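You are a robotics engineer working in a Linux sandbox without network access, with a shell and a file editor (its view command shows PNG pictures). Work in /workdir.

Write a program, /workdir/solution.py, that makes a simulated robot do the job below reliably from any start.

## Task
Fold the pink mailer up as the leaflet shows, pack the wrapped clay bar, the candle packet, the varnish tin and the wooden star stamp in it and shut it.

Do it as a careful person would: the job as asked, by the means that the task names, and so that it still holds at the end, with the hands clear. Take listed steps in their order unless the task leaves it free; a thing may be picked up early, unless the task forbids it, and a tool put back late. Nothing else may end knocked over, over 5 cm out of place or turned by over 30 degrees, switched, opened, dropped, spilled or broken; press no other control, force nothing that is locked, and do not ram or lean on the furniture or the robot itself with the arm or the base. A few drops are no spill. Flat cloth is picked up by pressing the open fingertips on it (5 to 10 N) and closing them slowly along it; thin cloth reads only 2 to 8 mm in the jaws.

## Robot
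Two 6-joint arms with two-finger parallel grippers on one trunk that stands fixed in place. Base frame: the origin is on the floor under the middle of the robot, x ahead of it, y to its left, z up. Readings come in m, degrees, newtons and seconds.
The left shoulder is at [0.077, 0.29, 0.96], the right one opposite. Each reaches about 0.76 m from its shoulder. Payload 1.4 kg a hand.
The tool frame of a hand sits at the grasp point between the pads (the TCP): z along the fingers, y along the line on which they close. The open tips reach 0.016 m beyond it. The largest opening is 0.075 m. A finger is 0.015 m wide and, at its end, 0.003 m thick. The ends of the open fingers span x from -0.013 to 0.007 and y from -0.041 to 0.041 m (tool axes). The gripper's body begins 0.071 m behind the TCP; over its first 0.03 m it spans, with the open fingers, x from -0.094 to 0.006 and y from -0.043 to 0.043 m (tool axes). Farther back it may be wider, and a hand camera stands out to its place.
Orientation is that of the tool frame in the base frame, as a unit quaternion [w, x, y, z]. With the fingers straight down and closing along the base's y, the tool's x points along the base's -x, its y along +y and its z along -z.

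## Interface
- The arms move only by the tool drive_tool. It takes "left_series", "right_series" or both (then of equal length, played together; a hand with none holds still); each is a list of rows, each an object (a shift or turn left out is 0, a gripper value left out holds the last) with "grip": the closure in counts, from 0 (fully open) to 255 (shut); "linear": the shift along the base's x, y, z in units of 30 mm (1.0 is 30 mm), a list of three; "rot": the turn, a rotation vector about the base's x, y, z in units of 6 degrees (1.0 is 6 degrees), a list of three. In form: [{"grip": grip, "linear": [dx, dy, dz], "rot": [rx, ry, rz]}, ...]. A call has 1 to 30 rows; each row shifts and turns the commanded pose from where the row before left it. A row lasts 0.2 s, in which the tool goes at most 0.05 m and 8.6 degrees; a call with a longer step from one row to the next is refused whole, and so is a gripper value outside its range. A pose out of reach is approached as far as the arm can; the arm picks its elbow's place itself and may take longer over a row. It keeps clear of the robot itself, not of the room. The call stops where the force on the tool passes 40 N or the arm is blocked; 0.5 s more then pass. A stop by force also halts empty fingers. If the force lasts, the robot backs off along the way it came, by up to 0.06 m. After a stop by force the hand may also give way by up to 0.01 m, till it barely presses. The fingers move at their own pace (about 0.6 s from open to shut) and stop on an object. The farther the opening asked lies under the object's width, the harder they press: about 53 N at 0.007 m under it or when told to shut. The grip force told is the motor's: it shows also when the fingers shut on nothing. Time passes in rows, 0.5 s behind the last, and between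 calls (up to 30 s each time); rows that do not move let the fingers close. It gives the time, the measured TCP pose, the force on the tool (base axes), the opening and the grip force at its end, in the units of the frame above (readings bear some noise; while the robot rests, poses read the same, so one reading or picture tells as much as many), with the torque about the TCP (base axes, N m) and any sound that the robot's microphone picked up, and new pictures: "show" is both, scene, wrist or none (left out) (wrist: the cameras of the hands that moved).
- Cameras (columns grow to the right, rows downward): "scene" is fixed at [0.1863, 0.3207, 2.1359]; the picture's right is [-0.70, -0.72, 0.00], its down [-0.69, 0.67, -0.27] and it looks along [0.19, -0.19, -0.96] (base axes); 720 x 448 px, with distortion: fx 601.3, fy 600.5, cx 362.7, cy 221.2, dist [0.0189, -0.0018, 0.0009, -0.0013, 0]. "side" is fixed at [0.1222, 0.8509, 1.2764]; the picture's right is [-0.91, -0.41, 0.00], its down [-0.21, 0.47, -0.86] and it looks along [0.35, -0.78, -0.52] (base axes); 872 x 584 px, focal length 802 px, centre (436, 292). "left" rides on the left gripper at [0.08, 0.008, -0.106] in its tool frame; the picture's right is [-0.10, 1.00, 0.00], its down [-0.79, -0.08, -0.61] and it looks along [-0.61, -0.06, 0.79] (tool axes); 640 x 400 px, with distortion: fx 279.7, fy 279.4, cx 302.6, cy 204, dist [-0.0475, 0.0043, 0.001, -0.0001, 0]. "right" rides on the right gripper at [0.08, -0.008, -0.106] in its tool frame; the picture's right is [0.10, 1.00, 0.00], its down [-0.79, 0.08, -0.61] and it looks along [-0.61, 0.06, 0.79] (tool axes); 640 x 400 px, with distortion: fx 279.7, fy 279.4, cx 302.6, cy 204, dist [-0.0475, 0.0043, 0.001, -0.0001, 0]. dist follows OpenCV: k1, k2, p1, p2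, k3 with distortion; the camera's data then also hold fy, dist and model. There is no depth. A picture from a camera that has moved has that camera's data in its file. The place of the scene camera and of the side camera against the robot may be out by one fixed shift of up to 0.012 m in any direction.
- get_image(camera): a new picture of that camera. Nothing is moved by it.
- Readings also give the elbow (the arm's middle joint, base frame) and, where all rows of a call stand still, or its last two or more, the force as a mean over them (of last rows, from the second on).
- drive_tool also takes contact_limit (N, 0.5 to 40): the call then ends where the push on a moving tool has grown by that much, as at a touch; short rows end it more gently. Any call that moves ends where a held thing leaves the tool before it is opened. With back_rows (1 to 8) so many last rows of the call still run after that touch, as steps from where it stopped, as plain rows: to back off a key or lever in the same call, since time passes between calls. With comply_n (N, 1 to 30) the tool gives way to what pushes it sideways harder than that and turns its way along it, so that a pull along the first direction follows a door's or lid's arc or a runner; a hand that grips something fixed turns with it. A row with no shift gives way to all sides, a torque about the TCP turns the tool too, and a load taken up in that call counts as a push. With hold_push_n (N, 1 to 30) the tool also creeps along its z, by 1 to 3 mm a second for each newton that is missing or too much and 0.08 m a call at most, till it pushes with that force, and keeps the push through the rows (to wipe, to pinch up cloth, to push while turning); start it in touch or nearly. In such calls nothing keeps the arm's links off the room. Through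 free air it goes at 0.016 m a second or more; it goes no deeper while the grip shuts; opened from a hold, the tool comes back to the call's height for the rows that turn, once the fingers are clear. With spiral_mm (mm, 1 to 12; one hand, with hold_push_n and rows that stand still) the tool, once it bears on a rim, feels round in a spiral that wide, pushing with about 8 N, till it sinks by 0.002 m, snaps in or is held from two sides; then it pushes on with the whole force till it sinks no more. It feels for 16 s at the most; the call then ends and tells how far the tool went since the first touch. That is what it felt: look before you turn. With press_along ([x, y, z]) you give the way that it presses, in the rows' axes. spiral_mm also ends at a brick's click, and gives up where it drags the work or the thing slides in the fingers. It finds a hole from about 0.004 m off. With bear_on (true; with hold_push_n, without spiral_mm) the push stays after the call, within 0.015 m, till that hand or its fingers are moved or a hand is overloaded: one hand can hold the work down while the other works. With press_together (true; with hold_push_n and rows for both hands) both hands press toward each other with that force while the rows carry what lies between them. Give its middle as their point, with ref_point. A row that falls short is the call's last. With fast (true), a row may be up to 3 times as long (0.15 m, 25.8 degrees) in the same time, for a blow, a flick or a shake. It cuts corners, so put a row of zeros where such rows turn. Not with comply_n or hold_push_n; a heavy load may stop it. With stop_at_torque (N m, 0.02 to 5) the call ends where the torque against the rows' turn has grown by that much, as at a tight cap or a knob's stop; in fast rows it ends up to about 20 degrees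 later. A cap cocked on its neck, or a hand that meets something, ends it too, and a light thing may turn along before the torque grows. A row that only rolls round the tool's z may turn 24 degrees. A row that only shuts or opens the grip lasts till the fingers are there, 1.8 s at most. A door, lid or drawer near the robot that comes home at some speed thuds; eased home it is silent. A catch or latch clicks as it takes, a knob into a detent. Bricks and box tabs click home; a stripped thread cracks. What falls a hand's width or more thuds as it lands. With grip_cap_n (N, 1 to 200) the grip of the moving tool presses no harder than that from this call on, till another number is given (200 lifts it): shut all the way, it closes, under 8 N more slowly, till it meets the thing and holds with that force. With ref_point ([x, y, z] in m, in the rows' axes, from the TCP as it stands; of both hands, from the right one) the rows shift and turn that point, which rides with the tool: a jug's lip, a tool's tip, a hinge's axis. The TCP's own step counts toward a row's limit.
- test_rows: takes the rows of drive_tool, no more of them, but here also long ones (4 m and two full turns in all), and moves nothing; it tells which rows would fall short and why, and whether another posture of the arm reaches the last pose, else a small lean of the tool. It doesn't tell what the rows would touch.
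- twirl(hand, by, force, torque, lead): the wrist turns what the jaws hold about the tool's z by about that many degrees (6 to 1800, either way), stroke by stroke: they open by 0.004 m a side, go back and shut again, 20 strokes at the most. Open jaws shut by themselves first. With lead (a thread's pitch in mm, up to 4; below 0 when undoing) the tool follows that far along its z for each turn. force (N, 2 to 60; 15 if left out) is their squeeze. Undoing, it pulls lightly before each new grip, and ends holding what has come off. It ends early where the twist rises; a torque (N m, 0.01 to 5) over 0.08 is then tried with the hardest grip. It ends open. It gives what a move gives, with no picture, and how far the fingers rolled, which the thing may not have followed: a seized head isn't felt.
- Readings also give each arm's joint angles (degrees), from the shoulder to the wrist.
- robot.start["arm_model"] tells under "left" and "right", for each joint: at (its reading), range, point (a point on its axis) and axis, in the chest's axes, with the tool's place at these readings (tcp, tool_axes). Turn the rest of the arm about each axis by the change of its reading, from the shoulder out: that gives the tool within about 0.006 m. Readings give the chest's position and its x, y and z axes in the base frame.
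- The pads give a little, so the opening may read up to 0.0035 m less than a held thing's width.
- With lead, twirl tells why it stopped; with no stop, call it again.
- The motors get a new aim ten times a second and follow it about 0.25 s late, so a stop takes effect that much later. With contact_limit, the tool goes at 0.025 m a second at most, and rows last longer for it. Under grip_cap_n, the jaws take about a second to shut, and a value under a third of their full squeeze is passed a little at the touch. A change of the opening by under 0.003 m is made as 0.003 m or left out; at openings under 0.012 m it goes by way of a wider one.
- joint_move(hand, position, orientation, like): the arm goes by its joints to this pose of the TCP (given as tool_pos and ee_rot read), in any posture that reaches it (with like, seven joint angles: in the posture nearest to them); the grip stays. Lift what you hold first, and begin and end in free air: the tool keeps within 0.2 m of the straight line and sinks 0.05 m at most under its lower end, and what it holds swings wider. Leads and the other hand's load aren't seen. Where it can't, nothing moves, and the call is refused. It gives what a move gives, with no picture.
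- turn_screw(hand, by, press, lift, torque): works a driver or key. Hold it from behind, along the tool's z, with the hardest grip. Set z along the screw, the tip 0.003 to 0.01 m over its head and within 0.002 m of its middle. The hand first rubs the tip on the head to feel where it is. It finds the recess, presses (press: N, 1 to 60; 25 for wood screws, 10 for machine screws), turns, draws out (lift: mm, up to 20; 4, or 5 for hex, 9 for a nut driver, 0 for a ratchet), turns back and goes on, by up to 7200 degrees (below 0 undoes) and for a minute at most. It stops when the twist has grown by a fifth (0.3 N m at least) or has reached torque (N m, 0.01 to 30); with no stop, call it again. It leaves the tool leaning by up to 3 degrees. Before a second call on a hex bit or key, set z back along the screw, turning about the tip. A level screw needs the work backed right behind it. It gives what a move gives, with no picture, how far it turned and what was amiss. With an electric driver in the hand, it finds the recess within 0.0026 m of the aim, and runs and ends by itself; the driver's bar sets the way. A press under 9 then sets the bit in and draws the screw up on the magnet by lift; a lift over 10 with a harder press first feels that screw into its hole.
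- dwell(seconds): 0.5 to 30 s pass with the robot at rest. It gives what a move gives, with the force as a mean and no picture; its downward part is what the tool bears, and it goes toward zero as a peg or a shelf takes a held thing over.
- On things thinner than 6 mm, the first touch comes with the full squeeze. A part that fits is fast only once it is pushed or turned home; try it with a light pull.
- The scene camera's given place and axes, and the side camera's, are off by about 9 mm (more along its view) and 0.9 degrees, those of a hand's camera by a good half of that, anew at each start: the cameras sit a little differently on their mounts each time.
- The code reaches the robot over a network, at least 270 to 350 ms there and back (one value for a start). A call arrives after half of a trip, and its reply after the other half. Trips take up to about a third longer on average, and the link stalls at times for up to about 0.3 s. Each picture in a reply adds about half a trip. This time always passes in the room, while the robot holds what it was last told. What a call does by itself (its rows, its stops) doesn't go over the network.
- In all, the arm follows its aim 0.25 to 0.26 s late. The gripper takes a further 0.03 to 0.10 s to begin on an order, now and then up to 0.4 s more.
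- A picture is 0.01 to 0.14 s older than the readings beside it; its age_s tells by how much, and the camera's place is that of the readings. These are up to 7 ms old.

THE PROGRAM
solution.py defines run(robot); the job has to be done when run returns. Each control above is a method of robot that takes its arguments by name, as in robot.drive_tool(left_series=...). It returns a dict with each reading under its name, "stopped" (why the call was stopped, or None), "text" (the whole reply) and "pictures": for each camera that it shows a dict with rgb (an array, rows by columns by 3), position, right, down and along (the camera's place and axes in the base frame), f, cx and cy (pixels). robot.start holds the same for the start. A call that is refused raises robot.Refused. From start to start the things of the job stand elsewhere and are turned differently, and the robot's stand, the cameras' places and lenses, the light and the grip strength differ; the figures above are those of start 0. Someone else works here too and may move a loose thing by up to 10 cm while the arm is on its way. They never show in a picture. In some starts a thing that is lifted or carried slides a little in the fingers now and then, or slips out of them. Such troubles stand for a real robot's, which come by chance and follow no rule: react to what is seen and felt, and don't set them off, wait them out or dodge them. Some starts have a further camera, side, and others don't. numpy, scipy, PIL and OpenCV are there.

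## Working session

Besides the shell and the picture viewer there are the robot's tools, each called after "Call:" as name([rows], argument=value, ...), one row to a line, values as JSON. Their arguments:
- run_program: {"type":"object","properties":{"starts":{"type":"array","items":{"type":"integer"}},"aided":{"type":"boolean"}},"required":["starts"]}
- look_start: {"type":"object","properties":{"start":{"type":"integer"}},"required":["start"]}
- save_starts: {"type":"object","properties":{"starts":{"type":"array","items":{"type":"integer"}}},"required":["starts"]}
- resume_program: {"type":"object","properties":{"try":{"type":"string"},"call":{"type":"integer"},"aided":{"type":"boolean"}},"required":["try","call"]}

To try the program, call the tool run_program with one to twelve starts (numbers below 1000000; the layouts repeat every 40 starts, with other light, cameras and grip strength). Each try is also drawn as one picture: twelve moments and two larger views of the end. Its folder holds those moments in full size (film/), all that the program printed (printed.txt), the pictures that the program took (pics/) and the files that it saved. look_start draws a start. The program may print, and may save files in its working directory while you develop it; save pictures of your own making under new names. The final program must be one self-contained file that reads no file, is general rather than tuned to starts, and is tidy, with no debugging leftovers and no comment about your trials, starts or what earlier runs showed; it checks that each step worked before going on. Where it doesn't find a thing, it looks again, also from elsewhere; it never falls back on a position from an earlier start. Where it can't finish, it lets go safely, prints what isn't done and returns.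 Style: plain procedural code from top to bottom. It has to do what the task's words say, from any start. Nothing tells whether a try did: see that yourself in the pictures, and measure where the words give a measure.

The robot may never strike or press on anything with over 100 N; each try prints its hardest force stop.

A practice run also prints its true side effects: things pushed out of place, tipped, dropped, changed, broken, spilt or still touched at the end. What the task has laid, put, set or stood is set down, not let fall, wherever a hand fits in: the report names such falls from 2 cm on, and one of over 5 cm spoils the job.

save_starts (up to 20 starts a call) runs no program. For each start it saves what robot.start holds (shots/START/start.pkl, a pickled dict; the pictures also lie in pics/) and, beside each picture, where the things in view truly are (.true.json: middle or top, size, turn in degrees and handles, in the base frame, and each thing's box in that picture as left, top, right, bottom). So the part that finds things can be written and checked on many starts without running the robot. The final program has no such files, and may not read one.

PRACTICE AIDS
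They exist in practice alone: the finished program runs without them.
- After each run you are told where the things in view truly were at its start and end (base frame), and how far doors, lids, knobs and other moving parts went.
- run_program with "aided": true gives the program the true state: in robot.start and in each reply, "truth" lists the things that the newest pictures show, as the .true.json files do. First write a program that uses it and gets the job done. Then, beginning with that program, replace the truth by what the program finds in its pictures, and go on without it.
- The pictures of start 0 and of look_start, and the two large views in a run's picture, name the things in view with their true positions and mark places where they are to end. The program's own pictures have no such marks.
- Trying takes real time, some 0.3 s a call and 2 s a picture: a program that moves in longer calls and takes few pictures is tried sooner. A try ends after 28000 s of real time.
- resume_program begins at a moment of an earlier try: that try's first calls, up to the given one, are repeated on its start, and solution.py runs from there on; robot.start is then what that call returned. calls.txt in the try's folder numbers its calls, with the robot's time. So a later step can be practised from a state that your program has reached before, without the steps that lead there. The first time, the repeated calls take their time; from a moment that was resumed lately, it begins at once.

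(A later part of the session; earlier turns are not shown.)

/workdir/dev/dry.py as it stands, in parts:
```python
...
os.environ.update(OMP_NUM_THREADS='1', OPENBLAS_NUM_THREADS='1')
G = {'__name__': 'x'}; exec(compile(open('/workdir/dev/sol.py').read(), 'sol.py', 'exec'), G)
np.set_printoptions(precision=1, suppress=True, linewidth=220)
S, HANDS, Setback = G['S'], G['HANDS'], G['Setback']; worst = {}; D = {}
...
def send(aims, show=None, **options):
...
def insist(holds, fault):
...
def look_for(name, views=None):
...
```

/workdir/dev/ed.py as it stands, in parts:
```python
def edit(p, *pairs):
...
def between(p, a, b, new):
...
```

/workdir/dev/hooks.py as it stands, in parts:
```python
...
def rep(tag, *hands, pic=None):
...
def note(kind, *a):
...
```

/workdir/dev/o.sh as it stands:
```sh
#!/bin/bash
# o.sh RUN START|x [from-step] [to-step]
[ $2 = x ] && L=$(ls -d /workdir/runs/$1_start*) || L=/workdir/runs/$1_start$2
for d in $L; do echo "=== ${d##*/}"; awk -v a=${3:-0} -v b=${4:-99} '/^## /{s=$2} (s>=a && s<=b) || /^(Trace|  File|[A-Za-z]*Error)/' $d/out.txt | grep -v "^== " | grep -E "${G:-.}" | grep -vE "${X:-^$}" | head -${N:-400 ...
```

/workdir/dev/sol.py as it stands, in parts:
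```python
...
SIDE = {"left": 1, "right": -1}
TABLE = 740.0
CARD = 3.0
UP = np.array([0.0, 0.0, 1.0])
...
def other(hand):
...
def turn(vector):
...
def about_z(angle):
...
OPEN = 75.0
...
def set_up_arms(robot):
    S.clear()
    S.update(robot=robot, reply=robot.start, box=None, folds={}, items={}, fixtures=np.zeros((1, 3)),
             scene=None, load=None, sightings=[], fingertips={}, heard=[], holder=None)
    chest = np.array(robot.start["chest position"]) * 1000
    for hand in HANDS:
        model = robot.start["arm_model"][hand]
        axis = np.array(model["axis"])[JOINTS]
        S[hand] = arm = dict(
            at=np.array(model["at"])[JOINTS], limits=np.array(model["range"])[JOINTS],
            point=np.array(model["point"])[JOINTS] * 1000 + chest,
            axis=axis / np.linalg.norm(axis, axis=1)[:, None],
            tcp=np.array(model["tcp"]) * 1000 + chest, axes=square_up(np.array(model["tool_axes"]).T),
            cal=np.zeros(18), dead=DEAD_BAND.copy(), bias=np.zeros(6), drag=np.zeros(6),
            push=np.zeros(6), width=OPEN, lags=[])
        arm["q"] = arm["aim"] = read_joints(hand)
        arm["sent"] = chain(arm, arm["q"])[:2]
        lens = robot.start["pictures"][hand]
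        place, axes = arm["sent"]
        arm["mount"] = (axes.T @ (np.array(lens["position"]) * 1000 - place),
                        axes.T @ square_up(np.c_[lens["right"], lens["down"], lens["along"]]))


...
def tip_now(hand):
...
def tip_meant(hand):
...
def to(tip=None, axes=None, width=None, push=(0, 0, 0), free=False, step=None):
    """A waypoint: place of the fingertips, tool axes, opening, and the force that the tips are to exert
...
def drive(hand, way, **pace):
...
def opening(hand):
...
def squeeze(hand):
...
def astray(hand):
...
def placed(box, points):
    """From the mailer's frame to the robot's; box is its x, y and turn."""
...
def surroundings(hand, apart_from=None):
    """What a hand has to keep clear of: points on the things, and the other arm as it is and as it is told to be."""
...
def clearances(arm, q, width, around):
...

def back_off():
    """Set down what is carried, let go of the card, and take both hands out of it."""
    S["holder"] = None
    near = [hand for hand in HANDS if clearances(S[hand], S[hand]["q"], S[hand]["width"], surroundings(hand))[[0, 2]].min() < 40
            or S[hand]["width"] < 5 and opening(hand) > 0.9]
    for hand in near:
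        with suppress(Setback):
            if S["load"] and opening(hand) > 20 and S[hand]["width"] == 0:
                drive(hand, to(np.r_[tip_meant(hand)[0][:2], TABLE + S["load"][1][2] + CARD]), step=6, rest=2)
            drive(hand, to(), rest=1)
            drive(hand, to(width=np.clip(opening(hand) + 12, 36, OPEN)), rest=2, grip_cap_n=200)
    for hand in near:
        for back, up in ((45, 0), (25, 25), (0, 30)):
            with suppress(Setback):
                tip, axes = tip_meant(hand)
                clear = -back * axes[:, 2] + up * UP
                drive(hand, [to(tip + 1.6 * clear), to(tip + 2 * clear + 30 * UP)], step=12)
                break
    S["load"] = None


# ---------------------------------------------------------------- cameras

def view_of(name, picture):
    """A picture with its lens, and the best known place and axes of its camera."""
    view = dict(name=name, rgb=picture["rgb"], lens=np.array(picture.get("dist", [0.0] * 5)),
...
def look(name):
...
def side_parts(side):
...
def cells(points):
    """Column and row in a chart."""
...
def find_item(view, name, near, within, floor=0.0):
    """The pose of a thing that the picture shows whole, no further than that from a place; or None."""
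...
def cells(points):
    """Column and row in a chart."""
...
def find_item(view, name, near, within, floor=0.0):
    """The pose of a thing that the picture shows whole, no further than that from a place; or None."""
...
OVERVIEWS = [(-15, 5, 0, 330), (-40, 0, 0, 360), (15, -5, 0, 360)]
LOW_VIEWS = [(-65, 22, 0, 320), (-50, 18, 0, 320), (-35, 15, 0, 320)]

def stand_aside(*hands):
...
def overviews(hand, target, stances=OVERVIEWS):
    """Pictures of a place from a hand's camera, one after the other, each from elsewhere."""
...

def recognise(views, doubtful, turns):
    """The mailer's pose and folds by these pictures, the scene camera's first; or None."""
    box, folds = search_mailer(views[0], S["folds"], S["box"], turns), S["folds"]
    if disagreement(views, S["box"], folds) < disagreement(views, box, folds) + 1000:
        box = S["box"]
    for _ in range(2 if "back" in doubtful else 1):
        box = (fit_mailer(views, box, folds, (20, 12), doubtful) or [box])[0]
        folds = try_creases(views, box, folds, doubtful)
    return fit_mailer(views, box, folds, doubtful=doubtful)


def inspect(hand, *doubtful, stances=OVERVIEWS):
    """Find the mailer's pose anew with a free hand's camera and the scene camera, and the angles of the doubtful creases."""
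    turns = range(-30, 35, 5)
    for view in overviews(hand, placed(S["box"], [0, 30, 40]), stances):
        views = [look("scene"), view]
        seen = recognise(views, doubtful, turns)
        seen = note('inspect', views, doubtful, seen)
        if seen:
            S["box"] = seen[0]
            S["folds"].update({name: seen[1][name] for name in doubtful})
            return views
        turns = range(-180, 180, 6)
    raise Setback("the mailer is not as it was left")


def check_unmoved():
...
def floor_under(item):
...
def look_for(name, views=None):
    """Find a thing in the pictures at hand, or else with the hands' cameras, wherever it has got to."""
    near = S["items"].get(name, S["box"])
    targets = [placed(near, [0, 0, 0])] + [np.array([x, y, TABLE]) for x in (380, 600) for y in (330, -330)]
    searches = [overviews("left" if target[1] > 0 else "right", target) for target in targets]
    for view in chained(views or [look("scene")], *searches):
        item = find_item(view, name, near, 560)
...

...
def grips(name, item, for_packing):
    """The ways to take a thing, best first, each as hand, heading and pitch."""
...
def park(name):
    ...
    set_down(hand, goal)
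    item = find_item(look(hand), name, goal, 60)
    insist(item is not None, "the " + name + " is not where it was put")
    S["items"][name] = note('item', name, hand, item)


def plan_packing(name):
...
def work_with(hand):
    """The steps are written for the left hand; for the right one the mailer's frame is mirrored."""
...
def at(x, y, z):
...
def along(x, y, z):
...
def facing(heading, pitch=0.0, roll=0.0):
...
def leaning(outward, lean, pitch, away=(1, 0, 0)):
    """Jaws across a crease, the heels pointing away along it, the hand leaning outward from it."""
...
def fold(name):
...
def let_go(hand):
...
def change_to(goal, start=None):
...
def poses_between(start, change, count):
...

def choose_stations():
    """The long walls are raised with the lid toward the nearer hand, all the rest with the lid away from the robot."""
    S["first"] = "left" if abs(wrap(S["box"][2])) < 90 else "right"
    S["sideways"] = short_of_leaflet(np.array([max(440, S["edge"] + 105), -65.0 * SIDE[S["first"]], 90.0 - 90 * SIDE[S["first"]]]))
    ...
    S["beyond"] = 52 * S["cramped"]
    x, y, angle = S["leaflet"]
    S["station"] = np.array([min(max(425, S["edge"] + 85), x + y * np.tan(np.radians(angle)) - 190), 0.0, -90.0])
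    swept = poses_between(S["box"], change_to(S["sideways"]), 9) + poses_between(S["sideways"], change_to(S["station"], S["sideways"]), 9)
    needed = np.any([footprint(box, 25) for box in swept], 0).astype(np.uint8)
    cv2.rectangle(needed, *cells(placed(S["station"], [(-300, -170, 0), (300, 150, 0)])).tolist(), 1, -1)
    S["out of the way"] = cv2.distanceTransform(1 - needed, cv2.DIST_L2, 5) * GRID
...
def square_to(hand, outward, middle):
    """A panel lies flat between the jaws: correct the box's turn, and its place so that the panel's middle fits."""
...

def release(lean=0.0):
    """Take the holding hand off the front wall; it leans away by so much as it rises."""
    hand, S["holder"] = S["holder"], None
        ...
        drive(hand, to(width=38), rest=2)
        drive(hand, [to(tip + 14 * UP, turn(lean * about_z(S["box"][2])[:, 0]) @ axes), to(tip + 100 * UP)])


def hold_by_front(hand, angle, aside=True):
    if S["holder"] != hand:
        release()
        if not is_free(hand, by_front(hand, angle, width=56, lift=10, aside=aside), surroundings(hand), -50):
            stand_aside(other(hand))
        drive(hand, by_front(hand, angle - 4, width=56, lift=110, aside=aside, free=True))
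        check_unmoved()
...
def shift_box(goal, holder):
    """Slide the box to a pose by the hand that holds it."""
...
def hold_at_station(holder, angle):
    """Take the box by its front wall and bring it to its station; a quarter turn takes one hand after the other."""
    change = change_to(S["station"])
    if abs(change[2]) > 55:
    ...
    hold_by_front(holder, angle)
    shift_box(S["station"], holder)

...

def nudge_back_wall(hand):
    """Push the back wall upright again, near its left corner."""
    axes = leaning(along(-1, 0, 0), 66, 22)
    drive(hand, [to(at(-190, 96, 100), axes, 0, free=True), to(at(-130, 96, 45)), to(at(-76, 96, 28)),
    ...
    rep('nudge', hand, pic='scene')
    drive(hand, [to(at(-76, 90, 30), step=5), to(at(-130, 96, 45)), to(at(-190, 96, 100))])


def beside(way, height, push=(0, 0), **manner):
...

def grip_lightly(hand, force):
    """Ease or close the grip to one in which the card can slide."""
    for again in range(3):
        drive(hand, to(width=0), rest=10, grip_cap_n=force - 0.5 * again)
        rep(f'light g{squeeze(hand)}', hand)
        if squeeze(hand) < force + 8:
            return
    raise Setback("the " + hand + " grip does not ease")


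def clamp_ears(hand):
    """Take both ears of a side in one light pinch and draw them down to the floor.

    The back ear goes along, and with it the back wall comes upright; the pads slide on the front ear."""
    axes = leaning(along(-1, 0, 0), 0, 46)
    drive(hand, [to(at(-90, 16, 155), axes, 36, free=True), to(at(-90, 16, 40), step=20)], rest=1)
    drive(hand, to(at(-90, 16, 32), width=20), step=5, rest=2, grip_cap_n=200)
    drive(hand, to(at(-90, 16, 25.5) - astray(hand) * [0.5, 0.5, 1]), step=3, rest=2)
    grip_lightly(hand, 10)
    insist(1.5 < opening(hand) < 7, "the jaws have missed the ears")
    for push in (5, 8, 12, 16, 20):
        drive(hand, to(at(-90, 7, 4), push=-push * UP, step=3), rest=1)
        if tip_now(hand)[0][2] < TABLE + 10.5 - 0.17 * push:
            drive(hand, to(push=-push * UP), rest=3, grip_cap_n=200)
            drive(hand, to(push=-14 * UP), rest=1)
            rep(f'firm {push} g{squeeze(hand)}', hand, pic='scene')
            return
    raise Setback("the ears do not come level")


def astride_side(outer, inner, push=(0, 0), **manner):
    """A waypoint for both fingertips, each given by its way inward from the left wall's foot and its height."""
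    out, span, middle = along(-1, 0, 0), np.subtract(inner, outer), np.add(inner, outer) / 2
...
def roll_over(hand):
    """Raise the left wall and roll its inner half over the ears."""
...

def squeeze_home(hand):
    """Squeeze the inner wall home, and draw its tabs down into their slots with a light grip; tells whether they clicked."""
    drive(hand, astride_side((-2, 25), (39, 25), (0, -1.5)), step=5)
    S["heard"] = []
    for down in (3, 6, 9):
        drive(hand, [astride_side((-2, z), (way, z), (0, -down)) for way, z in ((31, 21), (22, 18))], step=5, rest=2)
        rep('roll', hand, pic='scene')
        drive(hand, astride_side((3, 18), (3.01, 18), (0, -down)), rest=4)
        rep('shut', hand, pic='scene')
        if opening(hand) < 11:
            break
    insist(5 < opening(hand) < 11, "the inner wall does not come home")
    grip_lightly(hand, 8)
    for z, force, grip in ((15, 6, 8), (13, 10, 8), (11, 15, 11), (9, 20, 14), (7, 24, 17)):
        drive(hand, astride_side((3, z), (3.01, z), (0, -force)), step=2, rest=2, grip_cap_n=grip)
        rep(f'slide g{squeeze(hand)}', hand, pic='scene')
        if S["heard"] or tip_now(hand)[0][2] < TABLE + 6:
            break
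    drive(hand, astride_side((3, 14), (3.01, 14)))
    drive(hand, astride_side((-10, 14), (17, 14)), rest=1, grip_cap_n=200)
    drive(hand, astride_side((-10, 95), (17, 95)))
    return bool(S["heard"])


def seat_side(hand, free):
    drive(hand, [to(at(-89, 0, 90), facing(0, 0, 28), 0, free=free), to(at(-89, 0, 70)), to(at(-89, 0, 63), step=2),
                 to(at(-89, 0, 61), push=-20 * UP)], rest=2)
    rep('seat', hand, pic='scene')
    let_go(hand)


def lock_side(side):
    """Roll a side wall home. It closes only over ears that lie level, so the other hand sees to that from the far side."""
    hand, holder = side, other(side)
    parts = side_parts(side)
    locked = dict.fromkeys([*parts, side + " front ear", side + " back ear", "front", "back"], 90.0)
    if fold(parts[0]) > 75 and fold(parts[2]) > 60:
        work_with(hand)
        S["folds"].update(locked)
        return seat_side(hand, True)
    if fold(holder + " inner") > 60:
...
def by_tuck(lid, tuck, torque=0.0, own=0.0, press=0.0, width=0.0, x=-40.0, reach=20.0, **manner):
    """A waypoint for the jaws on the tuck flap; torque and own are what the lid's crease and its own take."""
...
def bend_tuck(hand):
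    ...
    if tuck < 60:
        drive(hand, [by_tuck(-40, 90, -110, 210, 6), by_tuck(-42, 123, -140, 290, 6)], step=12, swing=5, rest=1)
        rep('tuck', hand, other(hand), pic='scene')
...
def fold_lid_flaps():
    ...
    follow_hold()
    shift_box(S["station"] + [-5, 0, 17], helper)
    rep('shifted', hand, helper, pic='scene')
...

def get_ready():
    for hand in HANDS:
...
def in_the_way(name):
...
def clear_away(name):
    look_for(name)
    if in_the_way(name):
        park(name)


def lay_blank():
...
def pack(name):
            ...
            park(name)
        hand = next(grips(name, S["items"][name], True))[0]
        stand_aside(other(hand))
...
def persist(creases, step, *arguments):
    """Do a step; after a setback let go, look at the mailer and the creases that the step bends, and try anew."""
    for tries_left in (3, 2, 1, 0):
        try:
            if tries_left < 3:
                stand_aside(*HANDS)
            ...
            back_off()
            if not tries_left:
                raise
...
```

```bash
cd /workdir; cp -r src src_ctx13; cat dev/ed.py; cat > tmp/ed13.py <<'EOF'
import sys; sys.path.insert(0,'/workdir/dev')
from ed import *
between('d_fold', 'def grip_lightly', 'def astride_side', '''def grip_lightly(hand, force):
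    """Grip hard, and ease the grip to one in which the card can slide."""
    for less in range(5):
        drive(hand, to(width=0), rest=4, grip_cap_n=200)
        drive(hand, to(), rest=6, grip_cap_n=force - less)
        rep(f'light g{squeeze(hand)}', hand)
        if squeeze(hand) < force + 8:
            return
    raise Setback("the " + hand + " grip does not ease")


def clamp_ears(hand):
    """Take both ears of a side in one light pinch and draw them down to the floor.

    The back ear goes along, and with it the back wall comes upright; the pads slide on the front ear."""
    axes, height = leaning(along(-1, 0, 0), 0, 46), max(17, 8.4 + 0.92 * (87 - fold("back"))) + S["draw"]
    drive(hand, [to(at(-90, 16, 155), axes, 36, free=True), to(at(-90, 16, 40), step=20)], rest=1)
    drive(hand, to(at(-90, 16, height + 6.5), width=20), step=5, rest=2, grip_cap_n=200)
    drive(hand, to(at(-90, 16, height) - astray(hand) * [0.5, 0.5, 1]), step=3, rest=2)
    grip_lightly(hand, 11)
    insist(1.8 < opening(hand) < 7, "the jaws have missed the ears")
    for push in (5, 8, 12, 16, 20, 24):
        drive(hand, to(at(-90, 7, 4), push=-push * UP, step=3), rest=1)
        if tip_now(hand)[0][2] < TABLE + 10.5 - 0.17 * push:
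            drive(hand, to(push=-push * UP), rest=3, grip_cap_n=200)
            drive(hand, to(push=-14 * UP), rest=1)
            rep(f'firm {push} g{squeeze(hand)}', hand, pic='scene')
            return
    raise Setback("the ears do not come level")


''')
between('d_fold', 'def squeeze_home', None, '''def squeeze_home(hand):
    """Squeeze the inner wall home, and draw its tabs down into their slots with a light grip; tells whether they clicked."""
    drive(hand, astride_side((-2, 25), (39, 25), (0, -1.5)), step=5)
    S["heard"] = []
    for down in (3, 6, 9):
        drive(hand, [astride_side((-2, z), (way, z), (0, -down)) for way, z in ((31, 21), (22, 18))], step=5, rest=2)
        rep('roll', hand, pic='scene')
        drive(hand, astride_side((3, 18), (3.01, 18), (0, -down)), rest=4)
        rep('shut', hand, pic='scene')
        if opening(hand) < 11:
            break
    insist(5 < opening(hand) < 11, "the inner wall does not come home")
    grip_lightly(hand, 9)
    slide = [astride_side((3, z), (3.01, z), (0, -force)) for z, force in ((15, 6), (13, 10), (11, 15), (9, 20), (9, 20), (14, 0))]
    drive(hand, slide, step=2, rest=2)
    rep(f'slide g{squeeze(hand)}', hand, pic='scene')
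    drive(hand, astride_side((-10, 14), (17, 14)), rest=2, grip_cap_n=200)
    return bool(S["heard"])


def seat_side(hand):
    drive(hand, [astride_side((-10, 95), (17, 95)), to(at(-89, 0, 90), facing(0, 0, 28), 0), to(at(-89, 0, 70)),
                 to(at(-89, 0, 63), step=2), to(at(-89, 0, 61), push=-20 * UP)], rest=2)
    rep('seat', hand, pic='scene')
    let_go(hand)


def straddle_side(hand):
    """Come down with the jaws on either side of the left wall, which stands rolled."""
    drive(hand, to(at(-90, 0, 95), leaning(along(-1, 0, 0), 0, 20), 36, free=True))
    check_unmoved()
    drive(hand, to(at(-90, 0, 35)))


def hold_by_side(holder):
    work_with(holder)
    straddle_side(holder)
    drive(holder, to(width=0), rest=3)
    insist(5 < opening(holder) < 12, "the jaws have missed the side wall")
    square_to(holder, along(-1, 0, 0), at(-90, 0, 1.5))
    drive(holder, to(push=-12 * UP), rest=1)


def hold_by_ears(holder):
    """Hold the front and back walls upright, by the ears on the holder's side."""
    hold_at_station(other(holder), 88)
    inspect(holder)
    work_with(holder)
    if fold("back") < 66:
        nudge_back_wall(holder)
    clamp_ears(holder)
    release(aside=45)
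    S["folds"].update(front=88.0, back=86.0)


def lock_side(side):
    """Roll a side wall home. It closes only over ears that lie level, so the other hand sees to that from the far side."""
    hand, holder = side, other(side)
    parts = side_parts(side)
    locked = dict.fromkeys([*parts, side + " front ear", side + " back ear", "front", "back"], 90.0)
    rolled, second = fold(parts[0]) > 75 and fold(parts[2]) > 60, fold(holder + " inner") > 60
    if second:
        hold_by_side(holder)
    else:
        hold_by_ears(holder)
    if second or rolled:
        inspect(hand)
    else:
        inspect(hand, "back", "lid", seek=False)
        rep(f'back {fold("back"):.1f}')
        if abs(fold("back") - 85.5) > 3.2:
            S["draw"] += np.clip(0.7 * (85.5 - fold("back")), -3, 3)
            raise Setback("the back wall is not held upright")
    work_with(hand)
    S["folds"].update({part: fold(part) for part in parts})
    if rolled:
        straddle_side(hand)
    else:
        roll_over(hand)
    if not squeeze_home(hand):
        squeeze_home(hand)
    S["folds"].update(locked)
    seat_side(hand)
    stand_aside(hand)
    tip = tip_meant(holder)[0]
    drive(holder, to(tip), rest=1)
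    drive(holder, to(width=30), rest=2)
    drive(holder, to(tip + 145 * UP))
    stand_aside(holder)
    inspect(hand, *parts)
    insist(min(map(fold, parts)) > 60, "the " + side + " wall has sprung open")
    S["folds"].update(locked)
''')
edit('d_fold',
 ('''def release(lean=0.0):
    """Take the holding hand off the front wall; it leans away by so much as it rises."""''',
  '''def release(lean=0.0, aside=0.0):
    """Take the holding hand off the front wall; as it rises, it leans away and goes to its own side by so much."""'''),
 ('''        drive(hand, [to(tip + 14 * UP, turn(lean * about_z(S["box"][2])[:, 0]) @ axes), to(tip + 100 * UP)])
''','''        right = about_z(S["box"][2])[:, 0]
        drive(hand, [to(tip + 14 * UP, turn(lean * right) @ axes), to(tip + 100 * UP - aside * SIDE[hand] * right)])
'''),
 ('''    if S["holder"] != hand:
        release()
''','''    if S["holder"] != hand:
        if S["holder"]:
            stand_aside(hand)
        release()
'''),
 ('''    drive(hand, [to(at(-76, 90, 30), step=5), to(at(-130, 96, 45)), to(at(-190, 96, 100))])
''','''    drive(hand, [to(at(-76, 90, 30), step=5), to(at(-130, 96, 45)), to(at(-190, 96, 100))])
    S["folds"]["back"] = 67.0
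'''),
 ('''        nudge_back_wall(hand)
        S["folds"]["back"] = 67.0
''','''        nudge_back_wall(hand)
'''),
 ('''    x, y, angle = S["leaflet"]
    S["station"] = np.array([min(max(425, S["edge"] + 85), x + y * np.tan(np.radians(angle)) - 190), 0.0, -90.0])
    swept = poses_between(S["box"], change_to(S["sideways"]), 9) + poses_between(S["sideways"], change_to(S["station"], S["sideways"]), 9)
''','''    swept = poses_between(S["box"], change_to(S["sideways"]), 9) + poses_between(S["sideways"], change_to(station(), S["sideways"]), 9)
'''),
 ('''*cells(placed(S["station"], [(-300, -170, 0), (300, 150, 0)]))''', '''*cells(placed(station(), [(-300, -170, 0), (300, 160, 0)]))'''),
 ('''def choose_stations():
    """The long walls are raised with the lid toward the nearer hand, all the rest with the lid away from the robot."""
''','''def station():
    """Where most of the work is done, with the lid away from the robot; that leans far back till the back ears are in."""
    x, y, angle = S["leaflet"]
    room = 165 if min(fold("left back ear"), fold("right back ear")) > 60 else 190
    return np.array([min(max(425, S["edge"] + 85), x + y * np.tan(np.radians(angle)) - room), 0.0, -90.0])


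def plan_room():
    """Choose where the long walls are raised, with the lid toward the nearer hand, and chart the room that the work needs."""
'''),
 ('change = change_to(S["station"])', 'change = change_to(station())'),
 ('shift_box(S["station"], holder)', 'shift_box(station(), holder)'),
)
edit('a_core', ('heard=[], holder=None)', 'heard=[], holder=None, draw=0.0)'))
edit('c_survey',
 ('''def recognise(views, doubtful, turns):''', '''def recognise(views, doubtful, turns, seek):'''),
 ('''    for _ in range(2 if "back" in doubtful else 1):''', '''    for _ in range(seek * (2 if "back" in doubtful else 1)):'''),
 ('''def inspect(hand, *doubtful, stances=OVERVIEWS):
    """Find the mailer's pose anew with a free hand's camera and the scene camera, and the angles of the doubtful creases."""''',
  '''def inspect(hand, *doubtful, stances=OVERVIEWS, seek=True):
    """Find the mailer's pose anew with a free hand's camera and the scene camera, and the angles of the doubtful creases.

    These are sought over their whole range, or else only near where they are thought to be."""'''),
 ('recognise(views, doubtful, turns)\n', 'recognise(views, doubtful, turns, seek)\n'),
 ('''LOW_VIEWS =''', '''INSIDE_VIEWS = [(-50, -15, 0, 215), (-50, -22, 0, 240)]
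LOW_VIEWS ='''),
)
edit('c_things',
 ('''    for view in chained(views or [look("scene")], *searches):''',
  '''    if name in S["items"] and floor_under(near):
        nearer_first = HANDS if near[1] > S["box"][1] else HANDS[::-1]
        searches[:0] = [overviews(hand, placed(S["box"], [0, 0, 0]), INSIDE_VIEWS) for hand in nearer_first]
    for view in chained(views or [look("scene")], *searches):'''),
 ('''    item = find_item(look(hand), name, goal, 60)
    insist(item is not None, "the " + name + " is not where it was put")
    S["items"][name] = note('item', name, hand, item)
''','''    look_for(name, [look(hand)])
    note('item', name, hand, S["items"][name])
'''))
edit('f_run',
 ('    choose_stations()', '    plan_room()'),
 ('''    if in_the_way(name):
        park(name)
''','''    if in_the_way(name):
        park(name)
        insist(not in_the_way(name), "the " + name + " is still in the way")
'''),
 ('hand = next(grips(name, S["items"][name], True))[0]', 'hand = plan_packing(name)[0]'),
 ('''    for tries_left in (3, 2, 1, 0):
        try:
            if tries_left < 3:''','''    for attempt in range(1, TRIES + 1):
        try:
            if attempt > 1:'''),
 ('''            if not tries_left:''', '''            if attempt == TRIES:'''),
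 ('''def get_ready():''', '''TRIES = 5


def get_ready():'''),
)
edit('e_lid',
 ('[by_tuck(-40, 90, -110, 210, 6), by_tuck(-42, 123, -140, 290, 6)]', '[by_tuck(-41, 91, -105, 205, 4), by_tuck(-44, 126, -125, 280, 4)]'),
 ('shift_box(S["station"] + [-5, 0, 17], helper)', 'shift_box(station() + [-5, 0, 17], helper)'),
)
between('a_shape', 'def back_off', None, '''def back_off():
    """Set down what is carried, let go of the card, and take both hands out of it."""
    near = [hand for hand in HANDS if clearances(S[hand], S[hand]["q"], S[hand]["width"], surroundings(hand))[[0, 2]].min() < 40
            or S[hand]["width"] < 5 and opening(hand) > 0.9]
    for hand in HANDS:
        with suppress(Setback):
            if hand not in near:
                stand_aside(hand)
    for hand in near:
        with suppress(Setback):
            if S["load"] and opening(hand) > 20 and S[hand]["width"] == 0:
                drive(hand, to(np.r_[tip_meant(hand)[0][:2], TABLE + S["load"][1][2] + CARD]), step=6, rest=2)
            drive(hand, to(), rest=1)
        with suppress(Setback):
            S[hand]["width"] = np.clip(opening(hand) + 12, 36, OPEN)
            send({hand: [S[hand]["sent"] + (S[hand]["width"],)] * 4}, grip_cap_n=200)
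    S.update(holder=None, load=None)
    for (back, up), hand in product(((45, 0), (25, 25), (0, 30), (45, 0)), near[:]):
        with suppress(Setback):
            if hand in near:
                tip, axes = tip_meant(hand)
                clear = -back * axes[:, 2] + up * UP
                drive(hand, [to(tip + 1.6 * clear), to(tip + 2 * clear + 30 * UP)], step=12)
                near.remove(hand)
''')
EOF
python3 tmp/ed13.py; grep -n 'station"\]\|choose_stations' src/*.py dev/*.py | cut -c1-160; cat dev/dry.py
```

```text
def edit(p, *pairs):
    p = '/workdir/src/' + p + '.py' if '/' not in p else p
    s=open(p).read()
    for a,b in pairs:
        assert s.count(a)==1, (p, a, s.count(a))
        s=s.replace(a,b)
    open(p,'w').write(s)
def between(p, a, b, new):
    p = '/workdir/src/' + p + '.py' if '/' not in p else p
    s=open(p).read(); i=s.index(a); j=s.index(b, i) if b else len(s)
    open(p,'w').write(s[:i]+new+s[j:])
dev/sol.py:1513:def choose_stations():
dev/sol.py:1521:    S["station"] = np.array([min(max(425, S["edge"] + 85), x + y * np.tan(np.radians(angle)) - 190), 0.0, -90.0])
dev/sol.py:1522:    swept = poses_between(S["box"], change_to(S["sideways"]), 9) + poses_between(S["sideways"], change_to(S["station"], S["sideways"]), 9)
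dev/sol.py:1524:    cv2.rectangle(needed, *cells(placed(S["station"], [(-300, -170, 0), (300, 150, 0)])).tolist(), 1, -1)
dev/sol.py:1769:    change = change_to(S["station"])
dev/sol.py:1778:    shift_box(S["station"], holder)
dev/sol.py:2075:    shift_box(S["station"] + [-5, 0, 17], helper)
dev/sol.py:2172:    choose_stations()
"""dry run of the whole job on the layouts: perfect robot, true vision; reports setbacks, joint room and gaps"""
import sys, pickle, os, numpy as np, traceback, time, glob, json
os.environ.update(OMP_NUM_THREADS='1', OPENBLAS_NUM_THREADS='1')
G = {'__name__': 'x'}; exec(compile(open('/workdir/dev/sol.py').read(), 'sol.py', 'exec'), G)
np.set_printoptions(precision=1, suppress=True, linewidth=220)
S, HANDS, Setback = G['S'], G['HANDS'], G['Setback']; worst = {}; D = {}
TN={'clay bar':'wrapped clay bar','candle packet':'candle packet','varnish tin':'varnish tin','star stamp':'wooden star stamp'}
def truth(s):
    T={}
    for f in glob.glob(f'/workdir/shots/{s}/pics/*.true.json'):
        d=json.load(open(f)); d=d if isinstance(d,list) else d.get('things',d)
        for t in d: T[t['name']]=t
    return T
def pose(t): return np.array([t['centre'][0]*1000,t['centre'][1]*1000,t['yaw']])
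def mark(k, v, tag=''):
    if v < worst.get(k, (1e9,))[0]: worst[k] = (round(float(v), 1), tag)
def where(n=3):
    return '>'.join([f'{f.name}:{f.lineno}' for f in traceback.extract_stack() if f.filename == 'sol.py' and f.name not in ('move', 'drive', 'send', 'run', 'persist')][-n:])
def local(p): return (np.asarray(p) - [*S['box'][:2], 740]) @ G['about_z'](S['box'][2])
def send(aims, show=None, **options):
    tag = where(2); qs = {h: S[h].get('dry', S[h]['aim']) for h in HANDS}; ws = {h: S[h]['width'] for h in HANDS}
    fix = G['cKDTree'](S['fixtures'])
    items = [n for n in S['items'] if n not in D.get('in', []) and not any(f in where(9) for f in ('park', 'put_in'))]
    its = G['cKDTree'](np.vstack([G['placed'](S['items'][n], G['SPECKLES'][n]) for n in items] + [np.zeros((1, 3))]))
    for k, poses in enumerate(zip(*aims.values())):
        for h, (p, a, w) in zip(aims, poses):
            qs[h] = G['solve'](S[h], p, a, qs[h])[0]; ws[h] = w; S[h]['dry'] = qs[h]; S[h]['sent'] = (p, a)
            room = np.minimum(qs[h] - S[h]['limits'][:, 0], S[h]['limits'][:, 1] - qs[h])
            if room.min() < 3: mark(f'room {tag}', room.min(), f'{h} J{room.argmin()+1}')
        if k % 2: continue
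        b = {h: G['balls'](S[h], qs[h], ws[h]) for h in HANDS}
        g = G['cdist'](b['left'][:, :3], b['right'][:, :3]) - b['left'][:, 3:] - b['right'][:, 3]; i = np.unravel_index(g.argmin(), g.shape)
        if g.min() < 8: mark(f'arms {tag}', g.min(), str(tuple(map(int, i))))
        for h in aims:
            low = b[h][6:][b[h][6:, 2] - b[h][6:, 3] < 925]
            if len(low) and (low[:, 0] - low[:, 3]).min() < 182: mark(f'body {tag}', (low[:, 0] - low[:, 3]).min() - 170, h)
            d = (fix.query(b[h][4:, :3], distance_upper_bound=100)[0] - b[h][4:, 3]).min()
            if d < 12: mark(f'leaflet {tag}', d, h)
            d = (its.query(b[h][4:, :3], distance_upper_bound=100)[0] - b[h][4:, 3]).min()
            if d < 6: mark(f'items {tag}', d, h)
    D['rows'] += len(next(iter(aims.values()))) + 5
    for h in aims:
        t = G['balls'](S[h], S[h]['q'], S[h]['width'])[:-22]
        if (t[:, 2] - t[:, 3]).min() < 742: mark(f'table {tag}', (t[:, 2] - t[:, 3]).min() - 740, h)
_route = G['find_route']
def find_route(hand, goal, width):
    t = time.time(); r = _route(hand, goal, width)
    if r[1] > 8: mark(f'route {where(4)[:-22]}', -r[1], f'{hand} {time.time() - t:.0f}s')
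    return r
_insist = G['insist']
def insist(holds, fault):
    if any(w in fault for w in ('clear way', 'cannot')): _insist(holds, fault)
def survey():
    for hand in HANDS:
        n = 0
        for stance in G['SURVEY']:
            way = G['viewpoint'](hand, G['placed'](S['box'], [0, 40, 0]), *stance)
            if way is not None: n += 1; G['drive'](hand, way)
        if n < 6: mark(f'survey {hand} {where(1)}', n)
        G['stand_aside'](hand)
    S['scene'] = D['view']['pose']
    return [D['view']]
def inspect(hand, *doubtful, stances=None):
    if not any(True for _ in G['overviews'](hand, G['placed'](S['box'], [0, 30, 40]), stances or G['OVERVIEWS'])): raise Setback('no overview')
def glance(hand, way): G['drive'](hand, way); return True
def look_for(name, views=None):
    if name not in S['items']:
        S['items'][name] = pose(D['T'][TN[name]]) if TN[name] in D['T'] else S['box'] + [0, 400 * (1 if name[0] == 'c' else -1), 0]
def find_blank(): S['box'] = pose(D['T']['pink mailer']); G['find_leaflet'](D['view'], S['box'])
def persist(creases, step, *a):
    t = time.time(); r = D['rows']
    try: step(*a)
    except Setback as e:
        D['fail'] = f'{step.__name__}{a}: {e} ' + '>'.join(f'{f.name}:{f.lineno}' for f in traceback.extract_tb(e.__traceback__)[2:] if f.name not in ('move', 'drive', 'insist', '_insist', 'leg_length', '<genexpr>', '<listcomp>')); raise
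    if VERBOSE: print('  ', step.__name__, a, D['rows'] - r, f'{time.time() - t:.1f}s', S['box'])
    if step.__name__ == 'pack': D.setdefault('in', []).append(a[0])
    if step.__name__ == STOP: raise SystemExit
def counted(name):
    f = G[name]
    def g(*a): D[name] = D.get(name, 0) + 1; return f(*a)
    G[name] = g
_chart = G['chart']
def chart(views, test):
    share, seen = _chart(views, test)
    if test is G['is_table']:
        fill = np.zeros(seen.shape, bool); fill[(D['edge'] + 50) // 5:170, (800 - 540) // 5:(800 + 490) // 5] = True
        share = np.where(fill & (~seen | (G['cv2'].dilate((~seen).astype(np.uint8), np.ones((15, 15))) > 0)), 1, share)
    return share, seen
_table = G['find_table']
def find_table(views, box):
    G['chart'] = _chart; _table(views, box); D['edge'] = int(S['edge']); G['chart'] = chart; _table(views, box); S['edge'] = D['edge']; G['chart'] = _chart
G['find_table'] = find_table
counted('park'); counted('slide_blank')
nothing = lambda *a, **k: None
G.update(check_unmoved=nothing, send=send, rep=nothing, note=lambda k, *a: a[-1], learn_friction=nothing, anchor=nothing, call=lambda *a, **k: S['reply'], find_route=find_route, insist=insist, survey=survey, inspect=inspect,
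         glance=glance, look_for=look_for, find_blank=find_blank, persist=persist, look=nothing, fixed_views=lambda: [D['view']], find_item=lambda view, name, near, *a: S['items'][name], print=nothing)
_set_up, _read = G['set_up_arms'], G['read_joints']
def set_up_arms(robot):
    G['read_joints'] = _read; _set_up(robot)
    v = G['view_of']('scene', robot.start['pictures']['scene'])
    r = G['fit_camera'](v, pose(D['T']['pink mailer']), (24,16,10,6,3,3), np.array([1,1,1,12,12,12.]))
    if r: v['pose'] = r[0]
    D['view'] = v; G['read_joints'] = lambda h: S[h]['q'].copy()
G.update(set_up_arms=set_up_arms, opening=lambda h: 30.0, squeeze=lambda h: 10.0)
_home = G['squeeze_home']; G['squeeze_home'] = lambda h: _home(h) or True
_joints_for = G['joints_for']
def joints_for(arm, tip, axes, near=None):
    q, room = _joints_for(arm, tip, axes, near)
    names = [f.name for f in traceback.extract_stack()[-3:]]
    if room < 7 and ('plan_leg' in names or names[1] == 'travel'):
        r = np.minimum(q - arm['limits'][:, 0], arm['limits'][:, 1] - q); r[2] -= 4
        at = '>'.join([f'{f.name}:{f.lineno}' for f in traceback.extract_stack() if f.filename == 'sol.py' and f.name not in ('move', 'drive', 'send', 'run', 'persist', 'plan_leg', 'leg_length', '<genexpr>', '<listcomp>', 'travel')][-2:])
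        mark('REACH ' + at, room, f"{'left' if arm is S['left'] else 'right'} J{r.argmin() + 1} q={q.round()} tip={tip.round()}")
        if room > -60: room = 7
    return q, room
G['joints_for'] = joints_for
args = sys.argv[1:]; VERBOSE = '-v' in args; STOP = next((a[2:] for a in args if a.startswith('-s')), None)
for s in [int(a) for a in args if a[0] != '-']:
    class R: start = pickle.load(open(f'/workdir/shots/{s}/start.pkl', 'rb'))
    D.clear(); D.update(T=truth(s), rows=0); worst.clear(); t0 = time.time()
    try: G['run'](R)
    except SystemExit: pass
    print(s, 'box', pose(D['T']['pink mailer']).round(), 'edge', S['edge'], 'B', S.get('sideways'), 'A', S['station'][0].round() if 'station' in S else '', 'rows', D['rows'], 'parks', D.get('park', 0), 'slides', D.get('slide_blank', 0), f'{time.time()-t0:.0f}s')
    if 'fail' in D: print('   FAIL', D['fail'])
    for k, v in worst.items(): print('    ', k, *v)
    sys.stdout.flush()
```

```bash
cd /workdir; for s in 42 43 64; do N=22 W=175 G="close|prop|press \(71, -33|press \(82|home" dev/o.sh 089 $s 17 17 | sed -E 's/ (F|B|LO|RO|LT|RT|LI|RI|LFE|RFE|LBE|RBE)=[0-9]+//g'; done; G="inspect" dev/o.sh 089 52 9 17 | cut -c1-200 | tail -22 | grep -E "LT=" | head -4
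```

```text
=== 089_start42
[593] prop |l [-2 98 13] e[-6 5 -3] F[3 -1 -18] w64.7 | dM[0 -1 0] LID=-3 LW=104 RW=100
[597] close (8, 76) [0 0 0] |r [-4 39 178] e[1 -1 -2] F[0 -1 -1] w45.9 | dM[0 -1 0] LID=11 TK=70 LW=104 RW=100
[599] close (20, 84) [-0 0 0] |r [-4 17 164] e[1 3 0] F[-2 1 -4] w45.9 | dM[0 -1 0] LID=23 TK=79 LW=103 RW=100
[601] close (34, 92) [-0.2 0.1 -0.1] |r [-3 -4 140] e[2 3 1] F[-2 2 -5] w46.2 | dM[0 -1 0] LID=38 TK=91 LW=103 RW=100
[603] close (42, 102) [-0.4 0.2 0 ] |r [-2 -12 123] e[3 3 -1] F[-2 3 -7] w42.2 | dM[1 -8 -1] LID=49 TK=93 LW=103 RW=100
[605] close (48, 112) [-0.5 0.4 0.1] |r [-2 -19 111] e[3 0 -2] F[-2 5 -7] w39.6 | dM[1 -8 -1] LID=57 TK=99 LW=103 RW=100
[607] close (55, 113) [-0.6 0.6 0.1] |r [-2 -23 102] e[3 0 -1] F[-3 6 -9] w39.6 | dM[1 -8 -1] LID=62 TK=98 LW=103 RW=100
[609] close (62, 113) [-0.7 0.7 0.4] |r [-1 -30 88] e[4 -2 -5] F[-3 6 -8] w37.3 | dM[1 -8 -1] LID=67 TK=96 LW=103 RW=100
[611] close (68, 113) [-0.7 1 0.6] |r [-1 -33 79] e[4 -3 -5] F[-3 7 -7] w40.6 | dM[1 -8 -1] LID=72 TK=91 LW=103 RW=100
[613] close (71, 113) [-0.6 1.3 0.7] |r [-1 -34 75] e[4 -3 -4] F[-6 11 -12] w40.6 | dM[1 -8 -1] LID=74 TK=90 LW=103 RW=100
[615] press (71, -33, 0, 5.5) |r [3 -45 62] e[5 -10 -12] F[-1 2 -6] w40.3 | dM[1 -8 -1] LID=82 TK=69 LW=103 RW=100
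[623] press (82, -4, 20, 8) |r [5 -52 65] e[6 -2 -5] F[0 -1 -5] w60.7 | dM[1 -8 -1] LID=86 TK=54 RW=100
[629] home |r [13 -67 26] e[18 -29 -37] F[-1 0 -8] w0.0 | dM[1 -8 -2] LID=83 TK=73 RW=100
[649] prop |l [-1 98 13] e[-5 5 -3] F[2 -1 -17] w65.3 | dM[-2 0 0] LID=46 LW=103 RW=100
[653] close (42, 102) [-0.2 -0.1 0.5] |r [-3 -13 120] e[1 3 -4] F[0 3 -4] w42.2 | dM[-3 -7 -1] LID=61 TK=69 LW=103 RW=100
[655] close (48, 112) [-0.4 -0 0.8] |r [-1 -17 110] e[3 1 -3] F[-1 4 -4] w39.3 | dM[-3 -7 -1] LID=69 TK=69 LW=103 RW=100
[657] close (55, 113) [-0.6 0.1 1.1] |r [-1 -23 99] e[4 0 -4] F[-2 5 -5] w39.3 | dM[-3 -7 -1] LID=75 TK=69 LW=103 RW=100
[659] close (62, 113) [-0.9 0.2 1.5] |r [-2 -27 89] e[3 0 -4] F[-1 4 -4] w39.3 | dM[-3 -7 -1] LID=82 TK=69 LW=103 RW=100
[661] close (68, 113) [-0.9 0.3 1.5] |r [-3 -29 84] e[2 1 0] F[-2 5 -4] w39.3 | dM[-3 -7 -1] LID=85 TK=62 LW=103 RW=100
[663] close (71, 113) [-0.8 0.3 1.1] |r [-7 -30 83] e[-2 1 5] F[-1 5 -4] w39.3 | dM[-3 -7 -1] LID=86 TK=58 LW=103 RW=100
[665] close (71, 113) [-0.7 0.4 0.7] |r [-6 -30 83] e[-1 2 5] F[-1 6 -4] w39.3 | dM[-3 -7 -1] LID=86 TK=58 LW=103 RW=100
[667] close (71, 113) [-0.5 0.5 0.3] |r [-6 -30 83] e[-1 1 4] F[-1 5 -5] w39.3 | dM[-3 -7 -1] LID=86 TK=58 LW=103 RW=100
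=== 089_start43
[571] prop |l [0 96 10] e[-4 3 -6] F[3 0 -18] w64.6 | dM[0 0 0] LW=104 RW=100
[575] close (8, 76) [0 0 -0] |r [-5 38 180] e[0 -2 0] F[0 -1 1] w45.8 | dM[0 0 0] LID=10 TK=69 LW=104 RW=100
[577] close (20, 84) [-0 -0 0] |r [-5 15 163] e[0 0 -1] F[-1 0 -2] w45.8 | dM[0 0 0] LID=22 TK=81 LW=103 RW=100
[579] close (34, 92) [-0.2 -0.1 0 ] |r [-4 -3 139] e[1 4 0] F[-1 1 -4] w46.1 | dM[0 0 0] LID=25 TK=102 LW=103 RW=100
[581] close (42, 102) [-0.6 -0 -0.2] |r [-3 -7 129] e[2 9 5] F[-1 2 -5] w42.2 | dM[0 0 0] LID=31 TK=113 LW=103 RW=100
[583] close (48, 112) [-1 0.1 -0.6] |r [-2 -10 119] e[2 9 6] F[-1 3 -6] w39.0 | dM[0 -6 0] LID=40 TK=114 LW=103 RW=100
[585] close (55, 113) [-1.3 0.2 -1 ] |r [-2 -16 109] e[3 7 6] F[-2 3 -6] w38.4 | dM[0 -6 0] LID=47 TK=115 LW=103 RW=100
[587] close (62, 113) [-1.5 0.4 -1.1] |r [-2 -25 93] e[3 2 1] F[-2 4 -7] w38.7 | dM[0 -6 0] LID=60 TK=111 LW=103 RW=100
[589] close (68, 113) [-1.6 0.6 -1.1] |r [-2 -30 83] e[3 1 -1] F[-3 5 -8] w39.0 | dM[0 -6 0] LID=67 TK=109 LW=103 RW=100
[591] close (71, 113) [-1.7 0.7 -1 ] |r [-2 -31 78] e[3 1 -1] F[-2 4 -5] w39.0 | dM[0 -6 0] LID=71 TK=109 LW=103 RW=100
[593] press (71, -33, 0, 5.5) |r [1 -35 73] e[3 -5 -5] F[1 -3 -1] w38.7 | dM[-1 -6 0] LID=74 TK=101 LW=103 RW=100
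[601] press (82, -4, 20, 8) |r [5 -52 59] e[7 -6 -14] F[2 -2 1] w59.2 | dM[-2 -1 0] LID=91 TK=88 RW=100
[607] home |r [2 -45 57] e[7 -7 -6] F[-1 0 -16] w0.0 | dM[-1 -1 0] LID=92 TK=88 LW=103 RW=100
=== 089_start64
[570] prop |l [0 98 13] e[-4 5 -4] F[3 0 -17] w65.1 | dM[1 -1 1] LID=-5 LW=104 RW=100
[574] close (8, 76) [-0 0 0] |r [-4 40 180] e[0 0 0] F[-1 0 -2] w46.9 | dM[1 -1 1] LID=8 TK=72 LW=104 RW=100
[576] close (20, 84) [-0 -0 0] |r [-4 16 163] e[1 2 0] F[-2 1 -4] w43.9 | dM[1 -1 1] LID=21 TK=83 LW=103 RW=100
[578] close (34, 92) [-0.4 -0.1 0.1] |r [-4 0 139] e[1 6 0] F[-2 2 -5] w46.9 | dM[1 -1 1] LID=23 TK=105 LW=103 RW=100
[580] close (42, 102) [-0.8 -0.1 -0.1] |r [-3 -7 128] e[2 9 4] F[-2 3 -6] w42.1 | dM[2 0 1] LID=31 TK=114 LW=103 RW=100
[584] close (48, 112) [-1.3 0 -0.7] |r [-3 -6 122] e[1 12 9] F[-2 4 -8] w38.0 | dM[2 -7 1] LID=37 TK=116 LW=103 RW=100
[586] close (55, 113) [-1.6 0.1 -1 ] |r [-4 -16 108] e[1 7 5] F[-2 4 -7] w37.7 | dM[2 -7 1] LID=49 TK=115 LW=103 RW=100
[588] close (62, 113) [-1.8 -0 -0.6] |r [-3 -27 90] e[2 1 -3] F[-1 2 -4] w37.7 | dM[2 -7 1] LID=63 TK=110 LW=103 RW=100
[590] close (68, 113) [-2 -0.1 -0.3] |r [-3 -29 81] e[1 1 -2] F[0 2 -3] w38.6 | dM[2 -7 1] LID=69 TK=108 LW=103 RW=100
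[592] close (71, 113) [-2.2 -0.1 -0.1] |r [-3 -31 77] e[2 0 -1] F[-3 6 -8] w38.4 | dM[2 -7 1] LID=71 TK=107 LW=103 RW=100
[594] press (71, -33, 0, 5.5) |r [-1 -38 65] e[2 -7 -12] F[2 -2 -1] w38.2 | dM[1 -6 1] LID=81 TK=98 LW=103 RW=100
[602] press (82, -4, 20, 8) |r [5 -53 60] e[8 -8 -12] F[1 -1 -1] w58.7 | dM[0 -4 1] LID=91 TK=88 RW=100
[608] home |r [0 -46 58] e[5 -8 -5] F[-1 1 -17] w0.0 | dM[0 -4 1] LID=92 TK=88 LW=103 RW=100
[376] inspect v18 err[-1 2.9 0.2] LT+12 LI-11 || [422.1 -8.9 -88.6] F=87 B=83 LID=-28 LFE=90 LBE=90 LO=90 LT=78 LI=101
[391] inspect v19 err[-0.2 -1.6 -0.4] || [422.1 -9.9 -88.6] F=88 B=87 LID=-28 LFE=90 LBE=90 LO=90 LT=89 LI=92
[431] inspect v21 err[-1 3.3 0.2] || [422.1 -9.9 -88.6] F=89 B=89 LID=-28 LFE=90 LBE=90 LO=90 LT=88 LI=91
[454] inspect v23 err[-0.4 2.4 0.6] || [422.1 -7.9 -89.6] F=89 B=89 LID=-31 LFE=90 LBE=90 LO=90 LT=88 LI=91
```

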